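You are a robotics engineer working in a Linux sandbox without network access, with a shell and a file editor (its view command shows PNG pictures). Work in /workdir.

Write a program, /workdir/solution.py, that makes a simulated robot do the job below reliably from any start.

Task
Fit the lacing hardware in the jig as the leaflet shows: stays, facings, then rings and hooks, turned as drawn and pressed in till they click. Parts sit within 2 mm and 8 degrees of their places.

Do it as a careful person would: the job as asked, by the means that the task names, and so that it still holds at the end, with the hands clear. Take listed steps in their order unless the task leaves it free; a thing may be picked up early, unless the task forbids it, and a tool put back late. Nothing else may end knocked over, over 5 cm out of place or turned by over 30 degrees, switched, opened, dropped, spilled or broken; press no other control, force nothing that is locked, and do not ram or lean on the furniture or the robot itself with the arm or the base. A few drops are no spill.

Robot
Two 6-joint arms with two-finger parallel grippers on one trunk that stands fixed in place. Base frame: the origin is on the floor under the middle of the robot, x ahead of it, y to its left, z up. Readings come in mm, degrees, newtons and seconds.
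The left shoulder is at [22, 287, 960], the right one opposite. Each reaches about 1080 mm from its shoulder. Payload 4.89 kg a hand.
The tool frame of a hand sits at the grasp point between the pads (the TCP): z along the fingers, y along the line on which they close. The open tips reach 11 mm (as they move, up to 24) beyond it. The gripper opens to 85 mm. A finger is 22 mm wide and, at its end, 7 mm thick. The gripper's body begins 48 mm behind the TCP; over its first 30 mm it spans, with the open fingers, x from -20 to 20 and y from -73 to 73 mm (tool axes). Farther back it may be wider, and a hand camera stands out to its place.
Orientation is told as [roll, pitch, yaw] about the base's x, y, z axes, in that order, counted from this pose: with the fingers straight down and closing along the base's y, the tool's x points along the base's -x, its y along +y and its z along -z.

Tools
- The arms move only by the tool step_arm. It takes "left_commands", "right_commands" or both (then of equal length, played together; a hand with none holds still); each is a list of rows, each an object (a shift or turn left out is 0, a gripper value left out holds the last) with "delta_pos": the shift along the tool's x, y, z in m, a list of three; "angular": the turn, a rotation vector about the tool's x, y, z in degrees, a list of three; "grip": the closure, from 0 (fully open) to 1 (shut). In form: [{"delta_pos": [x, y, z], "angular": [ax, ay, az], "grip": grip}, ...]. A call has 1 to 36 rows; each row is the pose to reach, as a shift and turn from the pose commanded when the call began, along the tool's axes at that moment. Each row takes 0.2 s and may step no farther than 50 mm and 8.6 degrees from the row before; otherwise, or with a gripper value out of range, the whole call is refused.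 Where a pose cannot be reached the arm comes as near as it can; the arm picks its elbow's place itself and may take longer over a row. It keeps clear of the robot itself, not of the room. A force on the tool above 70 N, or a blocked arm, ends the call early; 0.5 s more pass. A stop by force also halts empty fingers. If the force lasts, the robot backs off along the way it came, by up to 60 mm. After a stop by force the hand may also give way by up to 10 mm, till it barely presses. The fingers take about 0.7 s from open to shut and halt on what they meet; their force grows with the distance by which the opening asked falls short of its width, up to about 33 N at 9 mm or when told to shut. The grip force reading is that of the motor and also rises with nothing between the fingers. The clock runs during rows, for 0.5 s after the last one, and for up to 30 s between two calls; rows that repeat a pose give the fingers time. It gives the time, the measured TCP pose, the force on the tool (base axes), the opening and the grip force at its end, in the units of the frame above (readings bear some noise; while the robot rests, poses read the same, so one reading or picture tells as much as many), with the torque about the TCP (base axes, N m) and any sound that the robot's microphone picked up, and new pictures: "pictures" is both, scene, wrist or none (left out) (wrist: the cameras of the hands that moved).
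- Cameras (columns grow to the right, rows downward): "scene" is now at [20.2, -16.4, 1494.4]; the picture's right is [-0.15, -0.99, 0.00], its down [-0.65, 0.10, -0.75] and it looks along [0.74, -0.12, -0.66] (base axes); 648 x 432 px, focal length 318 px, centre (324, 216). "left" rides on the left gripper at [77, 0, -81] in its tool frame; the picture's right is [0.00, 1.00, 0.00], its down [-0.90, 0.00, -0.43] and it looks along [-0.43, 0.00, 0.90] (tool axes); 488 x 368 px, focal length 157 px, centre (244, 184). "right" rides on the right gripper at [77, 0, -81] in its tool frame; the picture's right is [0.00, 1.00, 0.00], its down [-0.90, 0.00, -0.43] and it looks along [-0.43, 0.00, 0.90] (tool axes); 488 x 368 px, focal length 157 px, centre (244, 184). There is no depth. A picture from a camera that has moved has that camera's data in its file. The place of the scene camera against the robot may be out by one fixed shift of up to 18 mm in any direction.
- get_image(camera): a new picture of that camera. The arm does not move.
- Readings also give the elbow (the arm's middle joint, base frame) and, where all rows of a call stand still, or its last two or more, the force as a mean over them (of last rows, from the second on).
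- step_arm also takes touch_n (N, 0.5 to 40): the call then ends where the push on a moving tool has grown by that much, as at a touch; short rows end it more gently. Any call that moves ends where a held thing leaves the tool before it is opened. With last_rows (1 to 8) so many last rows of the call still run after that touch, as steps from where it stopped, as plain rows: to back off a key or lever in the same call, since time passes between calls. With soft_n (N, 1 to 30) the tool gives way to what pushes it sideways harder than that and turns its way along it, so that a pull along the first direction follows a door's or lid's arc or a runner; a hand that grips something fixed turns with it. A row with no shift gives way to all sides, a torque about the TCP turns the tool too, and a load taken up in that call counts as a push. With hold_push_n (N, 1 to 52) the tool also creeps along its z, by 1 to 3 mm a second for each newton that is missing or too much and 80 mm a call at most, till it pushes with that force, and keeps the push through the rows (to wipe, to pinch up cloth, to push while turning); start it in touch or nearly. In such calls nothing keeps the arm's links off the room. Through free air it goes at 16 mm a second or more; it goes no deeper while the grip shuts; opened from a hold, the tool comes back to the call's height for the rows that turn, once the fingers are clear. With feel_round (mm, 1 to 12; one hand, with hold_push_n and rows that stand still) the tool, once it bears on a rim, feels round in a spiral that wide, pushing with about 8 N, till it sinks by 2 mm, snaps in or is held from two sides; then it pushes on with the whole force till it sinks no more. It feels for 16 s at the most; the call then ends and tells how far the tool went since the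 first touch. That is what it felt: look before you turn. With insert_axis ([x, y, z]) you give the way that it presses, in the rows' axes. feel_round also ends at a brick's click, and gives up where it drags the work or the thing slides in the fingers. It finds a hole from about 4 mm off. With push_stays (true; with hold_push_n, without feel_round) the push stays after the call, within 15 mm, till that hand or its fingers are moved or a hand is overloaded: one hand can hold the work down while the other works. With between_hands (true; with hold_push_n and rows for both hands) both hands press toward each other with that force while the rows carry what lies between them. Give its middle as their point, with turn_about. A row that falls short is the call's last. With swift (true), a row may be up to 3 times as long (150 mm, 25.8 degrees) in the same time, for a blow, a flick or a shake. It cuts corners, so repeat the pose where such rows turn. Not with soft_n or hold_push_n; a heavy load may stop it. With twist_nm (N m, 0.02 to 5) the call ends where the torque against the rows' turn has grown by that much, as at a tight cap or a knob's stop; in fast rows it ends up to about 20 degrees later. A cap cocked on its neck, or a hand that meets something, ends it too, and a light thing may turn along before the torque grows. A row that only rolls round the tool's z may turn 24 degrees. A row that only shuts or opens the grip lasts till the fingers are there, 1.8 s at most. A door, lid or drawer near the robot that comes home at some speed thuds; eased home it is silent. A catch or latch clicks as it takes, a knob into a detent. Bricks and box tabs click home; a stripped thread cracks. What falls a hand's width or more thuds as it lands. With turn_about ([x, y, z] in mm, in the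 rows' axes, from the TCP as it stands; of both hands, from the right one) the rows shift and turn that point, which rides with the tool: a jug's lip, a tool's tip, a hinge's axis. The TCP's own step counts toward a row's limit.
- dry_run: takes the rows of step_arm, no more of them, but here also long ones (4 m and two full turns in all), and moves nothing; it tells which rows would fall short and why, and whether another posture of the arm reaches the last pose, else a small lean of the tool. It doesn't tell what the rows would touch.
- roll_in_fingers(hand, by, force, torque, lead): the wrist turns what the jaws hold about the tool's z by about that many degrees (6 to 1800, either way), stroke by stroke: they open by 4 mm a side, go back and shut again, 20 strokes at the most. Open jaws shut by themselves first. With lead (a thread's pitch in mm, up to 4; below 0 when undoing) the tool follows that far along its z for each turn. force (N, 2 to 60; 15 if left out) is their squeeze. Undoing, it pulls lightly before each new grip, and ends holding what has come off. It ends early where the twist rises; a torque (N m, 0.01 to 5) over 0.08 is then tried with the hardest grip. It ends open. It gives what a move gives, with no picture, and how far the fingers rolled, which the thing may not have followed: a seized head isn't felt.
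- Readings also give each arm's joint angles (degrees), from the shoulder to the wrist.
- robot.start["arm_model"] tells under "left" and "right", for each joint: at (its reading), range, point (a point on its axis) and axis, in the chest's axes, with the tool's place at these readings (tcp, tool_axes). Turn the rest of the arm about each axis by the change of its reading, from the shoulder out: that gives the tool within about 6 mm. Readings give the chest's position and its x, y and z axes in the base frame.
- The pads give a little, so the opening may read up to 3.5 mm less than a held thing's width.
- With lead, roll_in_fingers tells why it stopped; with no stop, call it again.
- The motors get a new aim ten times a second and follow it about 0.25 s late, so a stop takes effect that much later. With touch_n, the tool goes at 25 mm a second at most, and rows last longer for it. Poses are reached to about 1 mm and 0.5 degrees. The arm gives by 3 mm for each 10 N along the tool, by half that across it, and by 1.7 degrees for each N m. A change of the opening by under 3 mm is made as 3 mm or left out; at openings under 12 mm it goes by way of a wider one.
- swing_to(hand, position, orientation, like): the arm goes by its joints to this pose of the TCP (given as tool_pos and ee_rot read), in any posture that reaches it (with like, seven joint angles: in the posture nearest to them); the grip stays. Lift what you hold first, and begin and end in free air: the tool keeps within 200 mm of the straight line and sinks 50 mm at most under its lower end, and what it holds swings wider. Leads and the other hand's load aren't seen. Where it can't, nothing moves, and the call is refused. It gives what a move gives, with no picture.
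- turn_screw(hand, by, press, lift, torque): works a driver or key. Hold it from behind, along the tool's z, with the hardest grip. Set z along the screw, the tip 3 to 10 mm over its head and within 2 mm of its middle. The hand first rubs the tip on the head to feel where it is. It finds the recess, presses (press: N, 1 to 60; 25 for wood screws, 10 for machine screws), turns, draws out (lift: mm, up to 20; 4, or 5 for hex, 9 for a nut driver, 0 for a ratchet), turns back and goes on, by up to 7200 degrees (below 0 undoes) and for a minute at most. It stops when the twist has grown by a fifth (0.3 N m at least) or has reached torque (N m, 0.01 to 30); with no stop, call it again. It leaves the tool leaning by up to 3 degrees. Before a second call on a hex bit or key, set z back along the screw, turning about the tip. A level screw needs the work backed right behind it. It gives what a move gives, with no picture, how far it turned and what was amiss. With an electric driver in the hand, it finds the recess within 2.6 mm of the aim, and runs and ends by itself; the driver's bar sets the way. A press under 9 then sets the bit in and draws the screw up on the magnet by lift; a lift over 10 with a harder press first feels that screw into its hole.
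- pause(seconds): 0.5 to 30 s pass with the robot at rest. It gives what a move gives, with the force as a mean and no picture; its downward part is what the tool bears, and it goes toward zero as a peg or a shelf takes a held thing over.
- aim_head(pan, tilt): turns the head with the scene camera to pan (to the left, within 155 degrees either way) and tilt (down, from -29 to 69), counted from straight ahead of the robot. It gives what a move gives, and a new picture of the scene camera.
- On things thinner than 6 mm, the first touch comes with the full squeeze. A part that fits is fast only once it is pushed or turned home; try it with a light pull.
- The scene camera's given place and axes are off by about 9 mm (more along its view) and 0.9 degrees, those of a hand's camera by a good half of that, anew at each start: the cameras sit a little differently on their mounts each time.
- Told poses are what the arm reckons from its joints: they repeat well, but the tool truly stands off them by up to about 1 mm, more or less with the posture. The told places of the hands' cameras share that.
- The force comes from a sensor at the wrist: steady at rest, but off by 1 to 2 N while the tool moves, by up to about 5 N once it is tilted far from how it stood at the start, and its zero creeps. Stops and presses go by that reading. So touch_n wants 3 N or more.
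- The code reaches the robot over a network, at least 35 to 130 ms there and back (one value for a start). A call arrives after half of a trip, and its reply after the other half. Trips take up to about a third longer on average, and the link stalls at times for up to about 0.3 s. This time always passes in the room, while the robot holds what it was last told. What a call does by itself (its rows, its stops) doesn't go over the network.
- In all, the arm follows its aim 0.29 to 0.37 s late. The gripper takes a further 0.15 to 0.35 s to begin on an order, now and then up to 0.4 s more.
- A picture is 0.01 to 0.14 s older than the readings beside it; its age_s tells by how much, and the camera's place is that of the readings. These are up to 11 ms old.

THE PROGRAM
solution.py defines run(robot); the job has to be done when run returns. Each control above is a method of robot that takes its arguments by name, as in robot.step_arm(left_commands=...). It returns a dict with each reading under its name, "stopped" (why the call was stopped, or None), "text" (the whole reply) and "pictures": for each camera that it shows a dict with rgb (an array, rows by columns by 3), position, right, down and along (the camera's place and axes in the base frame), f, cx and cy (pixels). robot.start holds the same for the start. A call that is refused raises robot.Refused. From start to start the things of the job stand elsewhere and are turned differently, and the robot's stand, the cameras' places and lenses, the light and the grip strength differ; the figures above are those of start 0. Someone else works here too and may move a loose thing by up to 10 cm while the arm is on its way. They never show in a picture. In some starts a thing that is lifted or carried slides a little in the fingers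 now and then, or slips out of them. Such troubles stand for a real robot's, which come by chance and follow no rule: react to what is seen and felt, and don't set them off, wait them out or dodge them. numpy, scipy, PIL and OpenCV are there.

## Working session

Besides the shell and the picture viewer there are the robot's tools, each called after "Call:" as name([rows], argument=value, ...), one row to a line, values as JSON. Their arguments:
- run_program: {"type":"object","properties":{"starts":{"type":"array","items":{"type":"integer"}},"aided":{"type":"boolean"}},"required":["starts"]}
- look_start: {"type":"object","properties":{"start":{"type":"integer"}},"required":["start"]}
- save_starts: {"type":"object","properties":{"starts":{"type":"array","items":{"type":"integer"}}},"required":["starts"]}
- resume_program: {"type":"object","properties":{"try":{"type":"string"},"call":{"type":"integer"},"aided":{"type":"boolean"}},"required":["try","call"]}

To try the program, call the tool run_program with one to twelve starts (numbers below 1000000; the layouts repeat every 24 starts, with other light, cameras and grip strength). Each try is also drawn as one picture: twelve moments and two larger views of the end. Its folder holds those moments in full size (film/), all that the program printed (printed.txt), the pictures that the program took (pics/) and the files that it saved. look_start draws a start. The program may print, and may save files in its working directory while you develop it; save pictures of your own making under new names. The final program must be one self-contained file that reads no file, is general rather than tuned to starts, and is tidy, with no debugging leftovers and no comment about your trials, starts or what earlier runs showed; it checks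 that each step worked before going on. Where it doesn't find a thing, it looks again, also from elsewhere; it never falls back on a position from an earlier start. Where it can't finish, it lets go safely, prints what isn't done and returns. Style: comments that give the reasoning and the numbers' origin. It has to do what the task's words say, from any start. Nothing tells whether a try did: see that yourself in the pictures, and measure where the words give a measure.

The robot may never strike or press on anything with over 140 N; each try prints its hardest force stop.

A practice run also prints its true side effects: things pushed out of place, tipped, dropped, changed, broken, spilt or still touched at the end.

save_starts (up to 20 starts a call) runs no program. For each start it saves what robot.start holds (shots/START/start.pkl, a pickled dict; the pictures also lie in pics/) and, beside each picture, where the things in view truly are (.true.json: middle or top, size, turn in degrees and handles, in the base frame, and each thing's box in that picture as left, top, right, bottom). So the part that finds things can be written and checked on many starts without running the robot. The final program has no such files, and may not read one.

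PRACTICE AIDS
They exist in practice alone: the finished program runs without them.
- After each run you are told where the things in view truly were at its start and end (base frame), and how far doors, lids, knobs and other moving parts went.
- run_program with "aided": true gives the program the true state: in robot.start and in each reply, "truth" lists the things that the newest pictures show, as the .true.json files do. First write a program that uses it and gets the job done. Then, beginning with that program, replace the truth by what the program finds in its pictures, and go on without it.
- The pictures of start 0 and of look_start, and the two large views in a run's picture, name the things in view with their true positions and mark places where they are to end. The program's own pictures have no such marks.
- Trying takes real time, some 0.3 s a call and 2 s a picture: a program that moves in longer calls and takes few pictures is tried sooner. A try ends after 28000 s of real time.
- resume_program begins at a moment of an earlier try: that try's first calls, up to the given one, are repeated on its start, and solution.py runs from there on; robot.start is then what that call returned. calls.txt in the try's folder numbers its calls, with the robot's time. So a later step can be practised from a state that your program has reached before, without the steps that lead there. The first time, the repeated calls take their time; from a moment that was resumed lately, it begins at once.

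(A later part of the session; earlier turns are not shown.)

```bash
cd /workdir && cat src/y_job.py
```

```text
# ------------------------------------------------------------------ the job

WIDE = 50  # the opening between grasps; the gripper makes changes under 3 mm badly, so all go by way of it


class Job:
    def __init__(self, robot):
        self.robot, self.reply, self.heard = robot, robot.start, ""
        self.left, self.right = self.hands = Hand(self, "left"), Hand(self, "right")
        self.busy = None
        self.solids = np.concatenate([SOLIDS, KEEP_OUT])
        self.strips = [Strip(kind, side) for kind in STRIPS for side in (-1, 1)]
        # Loops and back walls face the middle of the jig. The leaflet's order: rings, black, silver.
        self.seats = [Part(shape, shift(jig_holes(side, FACING_TOP)[k]) @ turn(Z * 90 * side))
                      for k, shape in enumerate(ROW) for side in (1, -1)]
        self.laid, self.fitted, self.loose = [], [], []
        self.failures, self.blanks, self.surveys = [], [], 0
        self.source = None  # where the thing in the hand was taken from
        self.unsure = False  # whether something has gone amiss since the board was last looked at

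    # ---- arms and cameras

    def make_way_for(self, hand):
        """Only one arm is over the board at a time."""
        other, self.busy = self.busy, hand
        if other not in (None, hand):
            self.park(other)

    def park(self, hand):
        aside = rigid(DOWN[:3, :3], (430, 480 * hand.mirror[1], 1120))
        hand.move(*hand.route(inv(hand.board) @ aside))

    def find_board(self):
        guess = shift((750, 0, 760))  # the middle of the search: ahead, at bench height
        picture = self.reply["pictures"]["scene"]
        for pan in (0, -25, 25, None):
            camera = rigid(np.stack([picture[k] for k in ("right", "down", "along")], 1), picture["position"])
            score, found = match_board(View(picture, inv(guess) @ camera), 400, range(-30, 31, 5))
            if score > .42:
                for hand in self.hands:
                    hand.board = guess @ found
                return
            if pan is not None:
                self.reply = self.robot.aim_head(pan=pan, tilt=45)
                picture = self.reply["pictures"]["scene"]
        raise Trouble("the work board is not in sight")

    def prepare(self):
        self.find_board()
        self.park(self.left)
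        self.right.calibrate(np.array([0, -150, TRAY_TOP + 5]))
        self.left.board = self.right.board
        self.left.calibrate(np.array([0, 0, JIG_FLOOR + 2]))
        for hand in self.hands:
            hand.opening = WIDE

    def handy(self, point):
        """Both hands, the better one for a point first. The one at work stays as long as it reaches well."""
        def stretch(hand):
            far = norm((carry(hand.board, point) - SHOULDER * hand.mirror)[:2])
            return far if hand is not self.busy or far > 900 else 0

        return sorted(self.hands, key=stretch)

    def look_down(self, target, distance, points=None):
        target = np.array(target, float)
        offers = [(*hand.overhead(target, distance, target[None] if points is None else points), hand)
                  for hand in self.hands]
        _, pose, hand = min(offers, key=lambda offer: offer[0] + 12 * (offer[2] is not self.busy))
        if pose is None:
            raise Trouble("no camera can get above a place")
        return hand.look(pose)

    def sweep(self, xs, ys, distance):
        """Pictures from above a grid of places, row by row and to and fro."""
        views = []
        for row, y in enumerate(ys):
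            for x in xs[::1 if row % 2 else -1]:
                try:
                    views.append(self.look_down((x, y, 30), distance))
                except Trouble as trouble:
                    print(f"no picture at {x:.0f}, {y:.0f}: {trouble}")
        return views

    def follow_board(self):
        """The board is loose on the bench. Finds it again; gives the move from the old board frame to the new."""
        tops = [max([JIG_FLOOR] + [strip.seat[2, 3] for strip in self.laid if strip.side == side]) for side in (-1, 1)]
        holes = np.vstack([TRAY_HOLES, jig_holes(-1, tops[0]), jig_holes(1, tops[1])])
        doubt = np.array([.001, .001, 3, 10, 10, .001])
        views = self.sweep([0], (-40, -190), 150)
        move, count = fit_holes(views, rigid(), holes, doubt, 8)
        if count < 12:
            move = match_board(self.look_down((0, -100, 30), 250), 120, range(-15, 16, 3))[1]
            move, count = fit_holes(views, move, holes, doubt, 8)
        self.unsure = False
        if count < 8 or norm(carry(move, holes) - holes, axis=1).max() < .8:  # less is the arms' own error
            return rigid()
        for hand in self.hands:
            hand.board = hand.board @ move
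        for part in self.loose:
            if surface(part.middle) < BOARD_TOP:
                part.pose = inv(move) @ part.pose
        return inv(move)

    # ---- finding rings and hooks

    @property
    def parts(self):
        return self.loose + self.fitted

    def others(self, part):
        return [other for other in self.parts if other is not part]

    def add(self, part):
        """Takes a part into the record, in place of any that was thought to lie there."""
        self.loose = [other for other in self.loose if norm(other.middle - part.middle) > 7] + [part]

    def spot(self, views, tries):
        """Adds the parts that views show and that we do not know yet; gives the spots left in doubt."""
        holes = np.vstack([HOLES] + [carry(strip.pose, strip.holes) for strip in self.strips])
        spots, busy = busy_map(views, holes)
        # Lettering and rails make the jig and the rack busy too, and parts seldom get there.
        busy *= np.where((abs(spots[..., 0]) < 72) & (spots[..., 1] > -115) | (spots[..., 1] > 150), .6, 1)
        busy *= box_gap(spots, KEEP_OUT) > -8
        # A silver hook hardly shows against the tray, but it hides the hole that it stands in.
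        seen = [find_holes(view, TRAY_HOLES, 2)[0] for view in views]
        for k, hole in enumerate(TRAY_HOLES):
            looks = [k in found for view, found in zip(views, seen) if clarity(view, hole) > .5]
            if len(looks) > 1 and np.mean(looks) < .5:
                busy[norm(spots[..., :2] - hole[:2], axis=-1) < 2] += .4
        for blank in self.blanks:
            busy *= np.where(norm(spots - blank, axis=-1) < 10, .6, 1)

        def pass_over(part):
            busy[cKDTree(part.points[:, :2]).query(spots[..., :2], distance_upper_bound=7)[0] < 7] = 0

        for part in self.parts:
            pass_over(part)
        doubtful = []
        while len(self.parts) < len(self.seats) and busy.max() > .15 and len(doubtful) < tries:
            point = spots.reshape(-1, 3)[busy.argmax()]
            chosen = best_views(views, point, 3)
            part = recognise(chosen, point, self.parts, 11, 4)[0] if len(chosen) > 1 else None
            if part and all(norm(part.middle - other.middle) > 7 for other in self.parts):
                self.add(part)
                pass_over(part)
            else:
                part = None
                doubtful.append(point)
            busy[norm(spots - point, axis=-1) < (4 if part else 12)] = 0
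        return doubtful

    def survey(self):
        """Looks the bench over for loose parts, each time from other places, and closely where in doubt."""
        if self.surveys % 2:
            views = self.sweep((-110, -30, 60, 150), (320, 200, 70, -70, -200, -330, -450), 120)
        else:
            views = self.sweep((-90, 15, 120), (135, 0, -134, -268, -390), 120)
        self.surveys += 1
        self.loose = []
        for point in self.spot(views, 12)[:3 * self.surveys + 3]:
            if len(self.parts) < len(self.seats) and all(norm(point - part.middle) > 12 for part in self.parts):
                if self.inspect(point) is None:
                    self.blanks.append(point)

    def inspect(self, point):
        """Close pictures of a spot till one pose of a part leads clearly; gives the part there, or None."""
        views, part = [], None
        while len(views) < (5 if part else 3):
            for hand in self.handy(point):
                try:
                    views.append(hand.look_at(point, 65, views))
                    break
                except Trouble as trouble:
                    print(f"no close picture: {trouble}")
            else:
                break
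            if len(views) > 1:
                part, lead = recognise(views, point, self.parts, 10, 8)
                if part and norm(part.middle - point) < 7 and lead > 1.15:
                    break
                point = part.middle if part else point
        if part is None or any(norm(part.middle - other.middle) < 7 for other in self.fitted):
            self.spot(views, 3) if len(views) > 1 else None
            return None
        self.add(part)
        return part

    # ---- handling

    def choose(self, planner, thing, *details):
        """The hand with the best plan, and that plan; the other hand is asked only if the first one's is poor."""
        offers = []
        for hand in self.handy(thing.pose[:3, 3]):
            way = planner(hand, thing, self.others(thing), *details)
            if way is not None:
                offers.append((way.cost + 10 * (hand is not self.busy), hand, way))
                if way.cost < 45:
                    break
        return min(offers, key=first) if offers else (np.inf, None, None)

    def take(self, hand, way, least):
        """Goes in along the fingers, shuts them and lifts; the width between them must be at least so much."""
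        ready = way.tool @ shift(-20 * Z)
        hand.opening = way.opening
        hand.travel(shift(10 * Z) @ ready)
        hand.move(ready, stride=5, rest=1)
        hand.creep(way.tool)
        if hand.gap_to(way.tool) > 2.5:
            raise Trouble("the fingers met something on their way in")
        width = hand.grip(0)
        if not least < width < way.width + 3:
            raise Trouble(f"the fingers shut on {width:.1f} mm, not {way.width:.1f}")
        self.source = hand.pose
        hand.move(shift(20 * Z) @ hand.pose, stride=5)

    def let_go(self, hand, by=7):
        """Opens a little, draws back along the fingers, and opens wide only when clear."""
        hand.grip(max(hand.read("width") + by, 14))
        hand.move(hand.pose @ shift(-22 * Z), stride=6)
        hand.opening = WIDE

    def attempt(self, hand, way, action, *details):
        """Does a thing with a planned grasp. If that fails, what is still held goes back where it came from."""
        self.source = None
        try:
            action(hand, way, *details)
        except Trouble as trouble:
            print(f"trying again: {trouble}")
            self.failures.append(way.tool)
            self.unsure = True
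            try:
                if self.source is not None and hand.read("width") > 2:
                    hand.travel(shift(15 * Z) @ self.source, PIN)
                    hand.creep(self.source)
            finally:
                self.let_go(hand)

    def back_off(self, trouble):
        print(f"trying again: {trouble}")
        self.unsure = True
        self.busy.move(self.busy.pose @ shift(-30 * Z), stride=10)

    # ---- stays and facings

    def find_strip(self, strip):
        """Finds a strip where it was last, or else anywhere on the bench."""
        for last_try in (False, True):
            views = [self.look_down(carry(strip.pose, np.array([7 * strip.side, y, 0])), 135, strip.points[::12])
                     for y in (45, -45)]
            level = shift(strip.pose[:3, 3]) @ turn(Z * bearing(strip.pose[:3, 0]))
            guesses = (shift(np.array([-9, 0, 9])[:, None, None] * Z) @ level
                       @ turn(np.arange(-18, 19, 3)[:, None] * Z)).reshape(-1, 4, 4)
            pose = max((strip.search(view, guesses, 40, 1.5) for view in views), key=first)[1]
            for doubt in ((2, 2, 1, 2, 2, 4), (1, 1.5, .5, 1, 1, 1.5)):
                score, pose = strip.settle(views, pose, doubt)
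            if score > .75 and strip.has_colour(views[0], pose):
                strip.rest(pose)
                return
            if not last_try:
                guesses = (shift(np.array([6, 18, 30])[:, None, None] * Z)
                           @ turn(np.arange(0, 360, 3)[:, None] * Z)).reshape(-1, 4, 4)
                strip.pose = max((strip.search(view, shift(view.eye * (1, 1, 0)) @ guesses, 130, 2.5)
                                  for view in self.sweep((-50, 90), (300, 150, 0, -150), 230)), key=first)[1]
        raise Trouble(f"the {strip.name} is not to be found")

    def held_pose(self, hand, strip, held, reach):
        """How a strip lies in the hand, which it may have slid in."""
        view = hand.look()
        pose = strip.search(view, view.tool @ held @ turn(np.arange(-4, 5, 2)[:, None] * Z), reach, 1.25)[1]
        score, pose = strip.settle([view], pose, (.4, .1, 1, 1, 1, .5))
        if score < .75:
            raise Trouble(f"the {strip.name} does not lie in the fingers as it should")
        return inv(view.tool) @ pose

    def carry_strip(self, hand, way, strip, sway):
        self.take(hand, way, way.width - 3.5)
        held = self.held_pose(hand, strip, inv(way.tool) @ strip.pose, 20)
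        over = JIG_RIM + strip.thick - strip.seat[2, 3] + .8  # from there it just clears the rims
        try:
            hand.travel(shift(Z * (over + 12)) @ way.pose @ inv(held), load=-12)
            hand.move(shift(Z * (over + 3)) @ way.pose @ inv(held), stride=4, rest=1)
            held = self.held_pose(hand, strip, held, 12)
            goal = way.pose @ inv(held)
            hand.creep(shift(Z * over) @ goal)
        except Trouble:
            strip.pose = shift(-15 * Z) @ hand.pose @ held  # should it have fallen, it lies about here
            raise
        # The pocket leaves 0.5 mm of play, about the arm's own error. So the strip sways on its
        # way down, each end at its own beat, and falls in where it passes over the pocket.
        rows = np.arange(1, 31)
        toe, collar, along = (sway * np.sin(2 * np.pi * rows / beat) * np.clip((30 - rows) / 5, 0, 1)
                              for beat in (5, 6, 7))
        lowest = max(surface(goal[:3, 3]) + SKIM - lowest_finger(goal, way.width), 0)
        steps = np.stack([0 * rows, 0 * rows, np.degrees((1.3 * collar - toe) / 180), (toe + 1.3 * collar) / 2, along,
                          np.interp(rows, (0, 15), (over, lowest))], 1)
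        strip.pose = way.pose
        hand.play(list(way.pose @ twist(steps) @ inv(held)), touch_n=8)
        self.let_go(hand, 9)

    def lay(self, strip):
        for attempt in range(12):
            try:
                self.find_strip(strip)
                if attempt and not strip.seated():
                    strip.pose = self.follow_board() @ strip.pose
                if strip.seated():
                    self.laid.append(strip)
                    return
                _, hand, way = self.choose(plan_strip, strip)
                if way is None:
                    raise Trouble(f"no hand can take the {strip.name}")
                self.attempt(hand, way, self.carry_strip, strip, min(.9 + .2 * attempt, 1.6))
            except Trouble as trouble:
                self.back_off(trouble)
        raise Trouble(f"the {strip.name} does not go into its pocket")

    # ---- rings and hooks

    def shift_part(self, hand, way, part):
        """Takes a part to the tray, and sets its pin in a hole or lays it down."""
        self.take(hand, way, way.width - 4 if way.aimed and not self.troubles(part) else 3)
        self.carry_part(hand, part, inv(way.tool) @ part.pose, shift(Z * (max(way.sink, 0) + 4)) @ way.goal)
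        touched = hand.creep(way.goal, touch=3)
        if way.aimed and touched and hand.measured[2, 3] > way.goal[2, 3] + way.sink - 1.5:
            hand.press(8, feel_round=3)  # the pin's tip stands beside the hole
        part.pose = way.pose
        self.let_go(hand)

    def carry_part(self, hand, part, held, end):
        try:
            hand.travel(shift(Z * 12) @ end, PIN)
            hand.move(end, stride=5, rest=1)
        except Trouble:
            if hand.read("width") < 2:  # it fell; look for it under the hand
                part.pose = hand.pose @ held
                part.pose[2, 3] = surface(part.middle) + 4
            raise

    def fit_part(self, hand, way, part, seat):
        self.take(hand, way, way.width - 3.5)
        self.carry_part(hand, part, inv(way.tool) @ part.pose, shift(Z * (PIN + 3)) @ way.goal)
        self.heard = ""
        hand.creep(shift(Z) @ way.goal)
        # The click takes about 15 N. Should the pin bear on the leather, the hand first feels for the hole.
        if hand.measured[2, 3] < way.goal[2, 3] + 3:
            hand.press(22, rows=4)
        if "snap" not in self.heard:
            hand.press(26, feel_round=4)
        if "snap" not in self.heard and hand.measured[2, 3] > way.goal[2, 3] + 4:
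            raise Trouble("the pin did not find its hole")
        part.pose = seat.pose
        self.let_go(hand, 5)

    def press(self, seat):
        """Presses a part that stands in its seat with the shut fingertips: a ring on its dome, a hook on its tongue."""
        top = (0, -4.5, 4.7) if seat.shape is RING else (0, 0, seat.shape.high[2])
        tools = seat.pose @ shift(top) @ turn(np.array([0, 180])[:, None] * Z) @ DOWN @ shift(-Z * tip_reach(0))
        for hand in self.handy(seat.middle):
            for tool in tools[hand.reaches(tools, 5)]:
                hand.travel(shift(Z * 20) @ tool)
                hand.grip(0)
                hand.creep(shift(-Z * 2) @ tool)
                hand.press(30, rows=10)
                hand.move(shift(Z * 20) @ tool, stride=5)
                hand.opening = WIDE
                return

    def drag(self, hand, way):
        hand.travel(shift(Z * 20) @ way.tool)
        hand.grip(0)
        hand.creep(shift(-Z * 3) @ way.tool, touch=3)
        hand.creep(shift(way.goal[:3, 3] - way.tool[:3, 3] - Z) @ hand.pose, touch=12)
        hand.move(shift(Z * 20) @ hand.pose, stride=5)
        hand.opening = WIDE

    def troubles(self, part):
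        """How many grasps have failed about where a part lies."""
        return sum(norm(carry(tool, 23 * Z) - part.middle) < 16 for tool in self.failures)

    def best_move(self, part, costs):
        room = box_gap(TRAY_HOLES, [other.box for other in self.others(part)])
        costs = costs + np.where(room > 10, 150 / np.maximum(room, 1), np.inf)[:, None]
        best = self.choose(plan_move, part, [0, 1], costs)
        return best if best[0] < 65 else min(best, self.choose(plan_move, part, [2], costs), key=first)

    def advance(self, part, seat, costs):
        """One step with a part toward its seat; tells whether it clicked in."""
        self.heard = ""
        if part.shape is seat.shape and part.hole(seat.pose[None, :3, 3]) is not None \
                and norm(turn_of(inv(seat.pose) @ part.pose)) < 6:
            self.press(seat)
            return "snap" in self.heard
        if part.shape is seat.shape and part.hole(np.vstack([TRAY_HOLES, seat.pose[:3, 3]])) is not None:
            _, hand, way = self.choose(plan_fitting, part, seat.pose)
            if way is not None and way.lean < costs.min() + 12:
                self.attempt(hand, way, self.fit_part, part, seat)
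                return "snap" in self.heard
        cost, hand, way = self.best_move(part, costs)
        if cost > 150:  # it is hemmed in: a neighbour may be easier to take away
            for other in [other for other in self.loose if 0 < norm(other.middle - part.middle) < 38]:
                self.loose.remove(other)
                other = self.inspect(other.middle)
                offer = self.best_move(other, costs) if other else [np.inf]
                if offer[0] < cost:
                    (cost, hand, way), part = offer, other
                    break
        if way is not None and self.troubles(part) % 4 < 3:
            self.attempt(hand, way, self.shift_part, part)
        else:
            _, hand, way = self.choose(plan_drag, part)
            self.failures.append(shift(part.middle - 23 * Z))
            if way is not None:
                self.attempt(hand, way, self.drag)
        return False

    def next_part(self, seat):
        """What lies in the jig must go first. What is on the tray is next, which keeps the tray free."""
        parts = [part for part in self.loose if part.shape is seat.shape or on_jig(part)]
        return min(parts, default=None, key=lambda part: (
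            2 * self.troubles(part) - 20 * on_jig(part) - 3 * (part.middle[2] > TRAY_TOP - 3)
            + angle(part.pose[:3, 2], Z) / 180))

    def fill(self, seat):
        costs, surveys = stand_costs(self.hands, seat.pose), self.surveys
        for _ in range(40):
            try:
                if self.unsure:
                    self.follow_board()
                part = self.next_part(seat)
                if part is None:
                    if self.surveys > surveys + 2:
                        break
                    self.survey()
                    continue
                self.loose.remove(part)
                part = self.inspect(part.middle)
                self.unsure = part is None
                if part and (part.shape is seat.shape or on_jig(part)) and self.advance(part, seat, costs):
                    self.loose.remove(part)
                    self.fitted.append(seat)
                    return
            except Trouble as trouble:
                self.back_off(trouble)
        raise Trouble(f"no {seat.shape.name} could be found and fitted")

    def work(self):
        self.prepare()
        self.survey()
        for strip in self.strips:
            self.lay(strip)
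        self.solids = np.concatenate([self.solids, [(strip.points.min(0) - 5 * Z, strip.points.max(0))
                                                    for strip in self.laid]])
        for seat in self.seats:
            self.fill(seat)
```

```bash
cd /workdir && cat src/b_hand.py src/dev.py
```

```text
# ------------------------------------------------------------------ moving and looking

FREE = 25  # gap in transit: more than the tallest loose part (21 mm) can take up


class Hand:
    """One arm. Its methods take and give poses in the board frame."""

    def __init__(self, job, name):
        self.job, self.name = job, name
        self.mirror = np.array([1, 1 if name == "left" else -1, 1])
        self.board = rigid()  # the board in the base frame, as this arm reckons it
        self.mount = CAMERA
        self.aim = self.home = self.reading  # rows count from the commanded pose
        self.opening = 85

    def read(self, what):
        return self.job.reply[f"{self.name}_{what}"]

    @property
    def reading(self):
        roll, pitch, yaw = self.read("ee_rot")
        return shift(self.read("tool_pos")) @ turn(Z * yaw) @ turn(Y * pitch) @ turn(X * roll) @ DOWN

    @property
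    def pose(self):
        return inv(self.board) @ self.aim

    @property
    def measured(self):
        return inv(self.board) @ self.reading

    def outward(self, point):
        """The compass angle from this arm's shoulder to a point."""
        way = point - carry(inv(self.board), SHOULDER * self.mirror)
        return np.degrees(np.arctan2(way[1], way[0]))

    def reaches(self, poses, slack=0):
        """Keeps off the stretched elbow (817 mm), the straight wrist and the joints' stops."""
        stretch, bend, swing, roll = posture(self.mirror, self.board @ poses)
        return ((stretch < 803 + slack) & (stretch > 250) & (bend > -50) & (bend < 255)
                & (abs(swing - 90) < 65 + slack) & (abs(roll) < 168 + slack / 3))

    def spare(self, poses, width, margin=FREE, fingers=True, solids=SOLIDS):
        """By how much the hand and wrist miss the fixtures beyond a margin, and other work beyond 8 mm."""
        balls = hand_balls(width)
        if fingers:
            balls = np.vstack([balls, [(x, s * (width / 2 + 4), tip_reach(width) - z, 6)
                                       for x in (-7, 7) for s in (-1, 1) for z in (5, 20)]])
        arm = carry(inv(self.board), arm_balls(self.mirror, self.board @ poses))
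        centres = np.concatenate([carry(poses, balls[:, :3]), arm], -2)
        gaps = np.minimum(box_gap(centres, solids) - margin, other_work_gap(centres) - 8)
        return (gaps - np.r_[balls[:, 3], [65] * arm.shape[-2]]).min(-1)

    def line(self, start, end, stride=45):
        """Poses from start (left out) to end, no farther apart than a row may step."""
        start, end = self.board @ start, self.board @ end
        way, turning = end[:3, 3] - start[:3, 3], turn_of(inv(start) @ end)
        first, last = posture(self.mirror, np.array([start, end]))[3]
        count = int(max(norm(way) / stride, norm(turning) / 8)) + 1
        while True:
            part = np.arange(1, count + 1)[:, None] / count
            if norm(turning) < 30 and abs(last - first) < 90:
                poses = shift(part * way) @ start @ turn(part * turning)
            else:  # the last joint cannot wrap round, so a wide turn follows its angle
                along = unit(start[:3, 2] * (1 - part) + end[:3, 2] * part)
                poses = rolled_pose(self.mirror, start[:3, 3] + part * way, along,
                                    first + part[:, 0] * (last - first))
            steps = inv(np.concatenate([[start], poses[:-1]])) @ poses
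            if norm(turn_of(steps), axis=1).max() < 8.4:
                return list(inv(self.board) @ poses)
            count += 1

    def play(self, poses, again=True, **options):
        """Runs through poses; tells whether the call was ended early by a touch."""
        feeling = "touch_n" in options or "hold_push_n" in options
        for start in range(0, len(poses), 36):
            aims = self.board @ np.array(poses[start:start + 36])
            rows = [{"delta_pos": list(step[:3, 3] / 1000), "angular": list(turn_of(step)),
                     "grip": 1 - self.opening / 85} for step in inv(self.aim) @ aims]
            last = start + 36 >= len(poses)
            given = {key: value for key, value in options.items() if last or key != "pictures"}
            self.job.reply = self.job.robot.step_arm(**{self.name + "_commands": rows}, **given)
            self.job.heard += self.job.reply.get("heard") or ""
            stopped = self.job.reply["stopped"] or ""
            if stopped or "hold_push_n" in options:
                self.aim = self.reading
                if "left the tool" in stopped:
                    raise Trouble(f"something slipped out of the {self.name} hand")
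                if not feeling:
                    raise Trouble(f"the {self.name} arm was stopped: {stopped}")
                self.aim[:3, :3] = aims[norm(aims[:, :3, 3] - self.aim[:3, 3], axis=1).argmin(), :3, :3]
                return True
            self.aim = aims[-1]
            miss = inv(self.aim) @ self.reading
            if norm(self.read("force")) > 4 or feeling and norm(miss[:3, 3]) > 1.5:
                continue  # the arm gives way under a load
            if norm(miss[:3, 3]) < 4 and norm(turn_of(miss)) < 2.5:
                # The arm lands within 0.5 mm of its aim, by chance. A share of each
                # miss keeps our record of the aim from drifting, without chasing that.
                self.aim = self.aim @ twist(.3 * np.r_[turn_of(miss), miss[:3, 3]])
                continue
            self.aim = self.reading
            if not again:
                raise Trouble(f"the {self.name} arm fell short of a pose")
            self.play(self.line(self.pose, inv(self.board) @ aims[-1]), False, **given)
        return False

    def move(self, *stations, stride=45, rest=0, **options):
        """Straight lines through the stations; rest rows let the arm settle."""
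        poses = [self.pose]
        for station in stations:
            poses += self.line(poses[-1], station, stride)
        return self.play(poses[1:] + poses[-1:] * rest, **options)

    def route(self, end, load=0):
        """The lowest way to a pose that keeps clear; load is how far a held thing hangs out."""
        start = self.pose
        for height in min(start[2, 3], end[2, 3]) + np.array([0, 15, 30, 50, 80, 120, 170, 230, 300]):
            over = [shift(Z * max(height - pose[2, 3], 0)) @ pose for pose in (start, end)]
            poses = np.array([over[0]] + self.line(*over, stride=15))
            if self.spare(poses, self.opening, FREE + load).min() > -2 and self.reaches(poses, 12).all():
                return [over[0]] * int(height > start[2, 3]) + [over[1]] * int(height > end[2, 3]) + [end]
        return None

    def travel(self, end, load=0, **options):
        self.job.make_way_for(self)
        stations = self.route(end, load)
        if stations is None:  # far out there is no height to spare: go by way of a nearer pose
            between = shift(-120 * heading(self.outward(end[:3, 3])) + 60 * Z) @ self.pose
            self.move(*self.route(between, load) or [])
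            stations = self.route(end, load)
        if stations is None:
            raise Trouble(f"the {self.name} arm finds no clear way")
        self.move(*stations, **options)

    def creep(self, end, touch=4):
        """A slow move that ends at a touch, slowest toward its end. It also lands more truly than a fast one."""
        back, left = self.pose[:3, 3] - end[:3, 3], [0, 0]
        while left[-1] < norm(back):
            left.append(left[-1] + np.clip(left[-1] / 3, .5, 2))
        return self.play([shift(unit(back) * far) @ end for far in left[-2::-1]], touch_n=touch)

    def press(self, force, rows=2, **options):
        """Presses down with a force: plumb while it feels round, else along the fingers."""
        if options:
            options["insert_axis"] = list(-self.pose[2, :3])
        self.play([self.pose] * rows, hold_push_n=force, **options)

    def gap_to(self, pose):
        return norm(self.measured[:3, 3] - pose[:3, 3])

    def grip(self, width, **options):
        """Opens or shuts the fingers where they are; gives the opening that they reach."""
        self.opening = width
        self.play([self.pose], **options)
        return self.read("width")

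    def view(self):
        """The picture that came with the last reply."""
        return View(self.job.reply["pictures"][self.name], self.measured @ self.mount, self.measured)

    def look(self, pose=None, load=0):
        if pose is None:
            self.play([self.pose], pictures="wrist")
        else:
            self.travel(pose, load, rest=2, pictures="wrist")
        return self.view()

    def lookouts(self, target, distance, spots):
        """Free poses from which the camera has the target in sight at one of the spots."""
        out = self.outward(target)
        leans = [(0, 0)] + [(lean, side) for lean in (18, 35) for side in (0, -55, 55, -110, 110)] + [(50, 0)]
        tools = np.array([turn(-lean * heading(out + side + 90)) @ turn(Z * (out + spin)) @ DOWN
                          for lean, side in leans for spin in (0, -45, 45, -90, 90, -135, 135)])
        cameras = tools @ self.mount
        rays = carry(rigid(cameras[:, :3, :3]), unit(np.array(spots, float)))
        reach = distance * np.array([1, 1.2, 1.45, 1.75])[:, None, None, None]
        eyes = target - reach * rays
        poses = (shift(eyes - cameras[:, None, :3, 3]) @ tools[:, None]).reshape(-1, 4, 4)
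        eyes = eyes.reshape(-1, 3)
        good = self.reaches(poses) & (angle(eyes - target, Z) < 56)
        poses, eyes = poses[good], eyes[good]
        sight = target + unit(eyes - target)[:, None] * np.arange(4, 64, 4)[:, None]
        good = (self.spare(poses, self.opening) > 0) & (box_gap(sight, SOLIDS).min(1) > 2)
        return poses[good], eyes[good]

    def effort(self, poses):
        """About how many rows it takes to get to each pose."""
        roll = posture(self.mirror, self.board @ poses)[3] - posture(self.mirror, self.aim)[3]
        turning = np.hypot(roll, angle(poses[..., :3, 2], self.pose[:3, 2]))
        return np.maximum(turning / 8, norm(poses[..., :3, 3] - self.pose[:3, 3], axis=-1) / 45)

    def overhead(self, target, distance, points):
        """The handiest pose for a picture straight down on a target that shows some points, and its cost."""
        poses, eyes = self.lookouts(target, distance, [(0, -.45, 1)])
        local = carry(inv(poses @ self.mount), points)
        aside, down = np.moveaxis(local[..., :2] / local[..., 2:], -1, 0)
        hidden = (abs(aside) > 1.45) | (down < -1.1) | (down > .07)
        costs = angle(eyes - target, Z) + norm(eyes - target, axis=1) / 3 + self.effort(poses) + 60 * hidden.mean(1)
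        return (costs.min(), poses[costs.argmin()]) if len(poses) else (np.inf, None)

    def look_at(self, target, distance, others=()):
        """A close picture of a point, from as far as may be from the other views' sides."""
        spots = grid((-.8, -.4, 0, .4, .8), (-.6, -.25), [1])
        poses, eyes = self.lookouts(target, distance, spots)
        if not len(poses):
            raise Trouble(f"the {self.name} camera cannot get near")
        apart = np.min([angle(eyes - target, view.eye - target) for view in others]
                       or [60 - angle(eyes - target, Z)], 0)
        worth = np.minimum(apart, 60) - 45 * norm(eyes - target, axis=1) / distance - 1.2 * self.effort(poses)
        return self.look(poses[worth.argmax()])

    def calibrate(self, target):
        """Finds the board and the camera's true seat, from holes seen with the wrist turned about."""
        holes = np.vstack([TRAY_HOLES, jig_holes(-1, JIG_FLOOR), jig_holes(1, JIG_FLOOR)])
        out, views = self.outward(target), []
        for lean, spin, distance in ((10, 0, 220), (10, 0, 140), (45, 0, 100), (35, 80, 110), (0, 80, 140),
                                     (0, -80, 140), (35, -80, 110)):
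            poses, eyes = self.lookouts(target, distance, [(0, -.45, 1)])
            wish = turn(-lean * heading(out + 90)) @ turn(Z * (out + spin)) @ DOWN
            view = self.look(poses[(norm(turn_of(inv(wish) @ poses), axis=1)
                                    + norm(eyes - target, axis=1) / 5).argmin()])
            if not views:  # the head camera leaves the board 40 mm in doubt, more than a hole's pitch
                self.board = self.board @ match_board(view, 60, np.arange(-6, 7, 2))[1]
            views.append((view, self.reading))
            for reach in (8, 3) if len(views) < 5 else (3,):
                count, scatter = self.fit_mount(views, holes, reach)
        if count < 50 or scatter > .5:
            raise Trouble(f"the {self.name} camera's pictures do not agree with the board")

    def fit_mount(self, views, holes, reach):
        def place(board, mount):
            for view, tool in views:
                view.pose = inv(board) @ tool @ mount

        def misses(x):
            place(board @ twist(x[:6]), CAMERA @ twist(x[6:]))
            seen = [(view.pixels(holes[k]) - pixels).ravel() for (view, _), (k, pixels) in zip(views, found)]
            return np.concatenate(seen)

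        # The board lies level; the camera sits within about 6 mm and 0.6 degrees of its told place.
        doubt = np.array([.05, .05, 5, 30, 30, 10, .6, .6, .6, 6, 6, 6])
        board = shift(self.board[:3, 3]) @ turn(Z * turn_of(self.board)[2])
        place(self.board, self.mount)
        found = [find_holes(view, holes, reach) for view, _ in views]
        x = np.zeros(12)
        for scale in (2, .3):
            x = least_squares(lambda x: np.r_[misses(x), .2 * x / doubt], x, loss="soft_l1", f_scale=scale).x
        self.board, self.mount = board @ twist(x[:6]), CAMERA @ twist(x[6:])
        left = abs(misses(x))
        return len(left) // 2, np.median(left) if len(left) else np.inf


# ---- dev only
import pickle as _pk, time as _tm, os as _os, functools as _ft, traceback as _tb, resource as _rs
np.set_printoptions(precision=1, suppress=True, linewidth=220)
_N = [0]
TAG = ['']
START = int(_os.getcwd().split('start')[-1]) if 'start' in _os.getcwd() else 0
_log = open('log.txt', 'w')
_print = print
def print(*a): _print(*a, file=_log, flush=True)
_view = Hand.view
def _saved_view(self):
    v = _view(self); _N[0] += 1
    r = {k: x for k, x in self.job.reply.items() if k not in ('pictures', 'text')}
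    _pk.dump(dict(png=cv2.imencode('.png', v.rgb)[1], f=v.f, cx=v.centre[0] + .5, cy=v.centre[1] + .5, pose=v.pose, tool=v.tool, board=self.board,
                  mount=self.mount, hand=self.name, read=r, tag=TAG[0], opening=self.opening), open(f'v{_N[0]:03d}.pkl', 'wb'))
    v.n = _N[0]
    return v
Hand.view = _saved_view
def six(T): return np.r_[turn_of(T), T[:3, 3]]
def say(job, *a): print(f"[{job.reply['time']:.0f} v{_N[0]} c{job.robot.calls}]", *a)
def show(h, t=''):
    r = h.job.reply
    say(h.job, t, h.measured[:3, 3], 'F', h.read('force'), 'w', h.read('width'), r['stopped'] and r['stopped'].split('): ')[-1][:24] or '',
          {k[-11:]: v for k, v in r.items() if not k.startswith(('left', 'right', 'chest', 'head', 'time', 'text', 'pictures', 'truth', 'stopped'))} or '')
def truth(job, hand=None):
    B = inv((hand or job.busy).board)
    return [dict(o, at=carry(B, np.array(o['centre'], float))) for o in job.reply.get('truth') or []]
def true_at(job, p, r=12):
    return [(o['name'][:3], o['at'], o['yaw'], o['tilt']) for o in truth(job) if norm(o['at'] - p) < r]
def desc(p): return p and f"{p.shape.name[:3]} {p.middle} yaw {bearing(p.pose[:3, 0]):.0f} t{angle(p.pose[:3, 2], Z):.0f}{' HOLE' if p.hole() is not None else ''}"
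def wdesc(w):
    d = {k: (round(float(v), 1)) for k, v in vars(w).items() if np.ndim(v) == 0}
    return f"pick {angle(w.tool[:3, 2], -Z):.0f} " + ' '.join(f'{k} {v:g}' for k, v in d.items())
class Counted:
    def __init__(self, robot): self.r, self.calls, self.start, self.Refused = robot, 0, robot.start, robot.Refused
    def __getattr__(self, n):
        f = getattr(self.r, n)
        def g(**k):
            self.calls += 1; r = f(**k)
            odd = [x for x in r if 'leant' in x or 'short' in x]
            if odd: print('ODD', self.calls, odd)
            return r
        return g
def wrap(cls, name, before=None, after=None):
    f = getattr(cls, name)
    def g(self, *a, **k):
        if before: before(self, *a, **k)
        r = f(self, *a, **k)
        if after: after(self, r, *a, **k)
        return r
    setattr(cls, name, g)
_rec = recognise
LAST = [None]
def recognise(views, point, others, reach, count):
    r = _rec(views, point, others, reach, count); LAST[0] = (len(views), round(r[1], 2)); return r
wrap(Job, 'inspect', after=lambda j, r, p: say(j, 'inspect', p, '->', desc(r), LAST[0], true_at(j, r.middle if r else p)))
wrap(Job, 'survey', after=lambda j, r: say(j, 'SURVEY', len(j.parts), '; '.join(desc(p) for p in j.loose)))
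wrap(Job, 'attempt', before=lambda j, h, w, act, *d: say(j, 'DO', act.__name__ if act.__name__ != 'g' else '', h.name, wdesc(w)))
wrap(Job, 'take', after=lambda j, r, h, w, *a: say(j, '  took', h.read('width'), 'at', six(inv(w.tool) @ j.source)[3:]))
wrap(Job, 'find_strip', after=lambda j, r, s: say(j, 'strip', s.name, turn_of(s.pose), s.miss().ravel(), [(o['yaw'], o['tilt']) for o in truth(j) if s.kind in o['name'] and norm(o['at'] - s.points.mean(0)) < 20]))
wrap(Job, 'held_pose', after=lambda j, r, h, s, held, reach: say(j, '  held', six(inv(held) @ r)))
wrap(Job, 'fill', before=lambda j, s: (save_state(j, f'seat{len(j.fitted)}.pkl'), say(j, 'SEAT', len(j.fitted), s.shape.name)))
wrap(Job, 'press', after=lambda j, r, s: say(j, 'PRESSED', j.heard))
wrap(Job, 'prepare', after=lambda j, r: (save_state(j, 'cal.pkl'), [print(h.name, six(h.board), six(inv(CAMERA) @ h.mount)) for h in j.hands]))
wrap(Job, 'follow_board', after=lambda j, r: say(j, 'BOARD', six(r), [o['centre'] for o in truth(j) if 'jig' in o['name']]))
wrap(Job, 'let_go', before=lambda j, h, *a: show(h, '  let go'))
wrap(Hand, 'press', after=lambda h, r, *a, **k: show(h, f'  press {a} {k.get("feel_round", "")}'))
wrap(Hand, 'play', before=lambda h, poses, again=True, **k: again or print('MISS', h.name, h.pose[:3, 3], poses[-1][:3, 3], turn_of(inv(h.pose) @ poses[-1]), np.array(posture(h.mirror, h.board @ poses[-1])), h.read('joint angles'), h.job.reply['text'][:300]))
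PART = [None]
def _carried(j, r, h, part, held, end):
    t = true_at(j, carry(end @ held, part.shape.middle), 25)
    say(j, '  hover', desc(Part(part.shape, h.measured @ held)), t)
wrap(Job, 'carry_part', after=_carried)
SHAPES = {s.name: s for s in (RING, BLACK, SILVER)}
def save_state(job, name):
    d = {k: v for k, v in job.__dict__.items() if k not in ('left', 'right', 'hands', 'busy', 'robot', 'reply', 'seats', 'loose', 'fitted', 'strips', 'laid')}
    st = dict(job=d, busy=job.busy and job.busy.name, hands=[{k: v for k, v in h.__dict__.items() if k != 'job'} for h in job.hands],
              loose=[(p.shape.name, p.pose) for p in job.loose], fitted=len(job.fitted), strips=[s.pose for s in job.strips], laid=len(job.laid), calls=job.robot.calls)
    _pk.dump(st, open(name, 'wb'))
def load_state(robot, name):
    job = Job(Counted(robot)); st = _pk.load(open(name, 'rb'))
    job.__dict__.update(st['job'])
    for h, d in zip(job.hands, st['hands']): h.__dict__.update(d)
    job.busy = st['busy'] and getattr(job, st['busy'])
    job.loose = [Part(SHAPES[n], p) for n, p in st['loose']]; job.fitted = job.seats[:st['fitted']]
    for s, p in zip(job.strips, st['strips']): s.pose = p
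    job.laid = job.strips[:st['laid']]
    return job
def guarded(job, f):
    t0 = _tm.time()
    try: f()
    except Exception: print(_tb.format_exc())
    msg = f"END fitted {len(job.fitted)} laid {len(job.laid)} sim {job.reply['time']:.0f} real {_tm.time() - t0:.0f} cpu {_tm.process_time():.0f} mem {_rs.getrusage(0).ru_maxrss // 1024}"
    print(msg); _print(msg)
```

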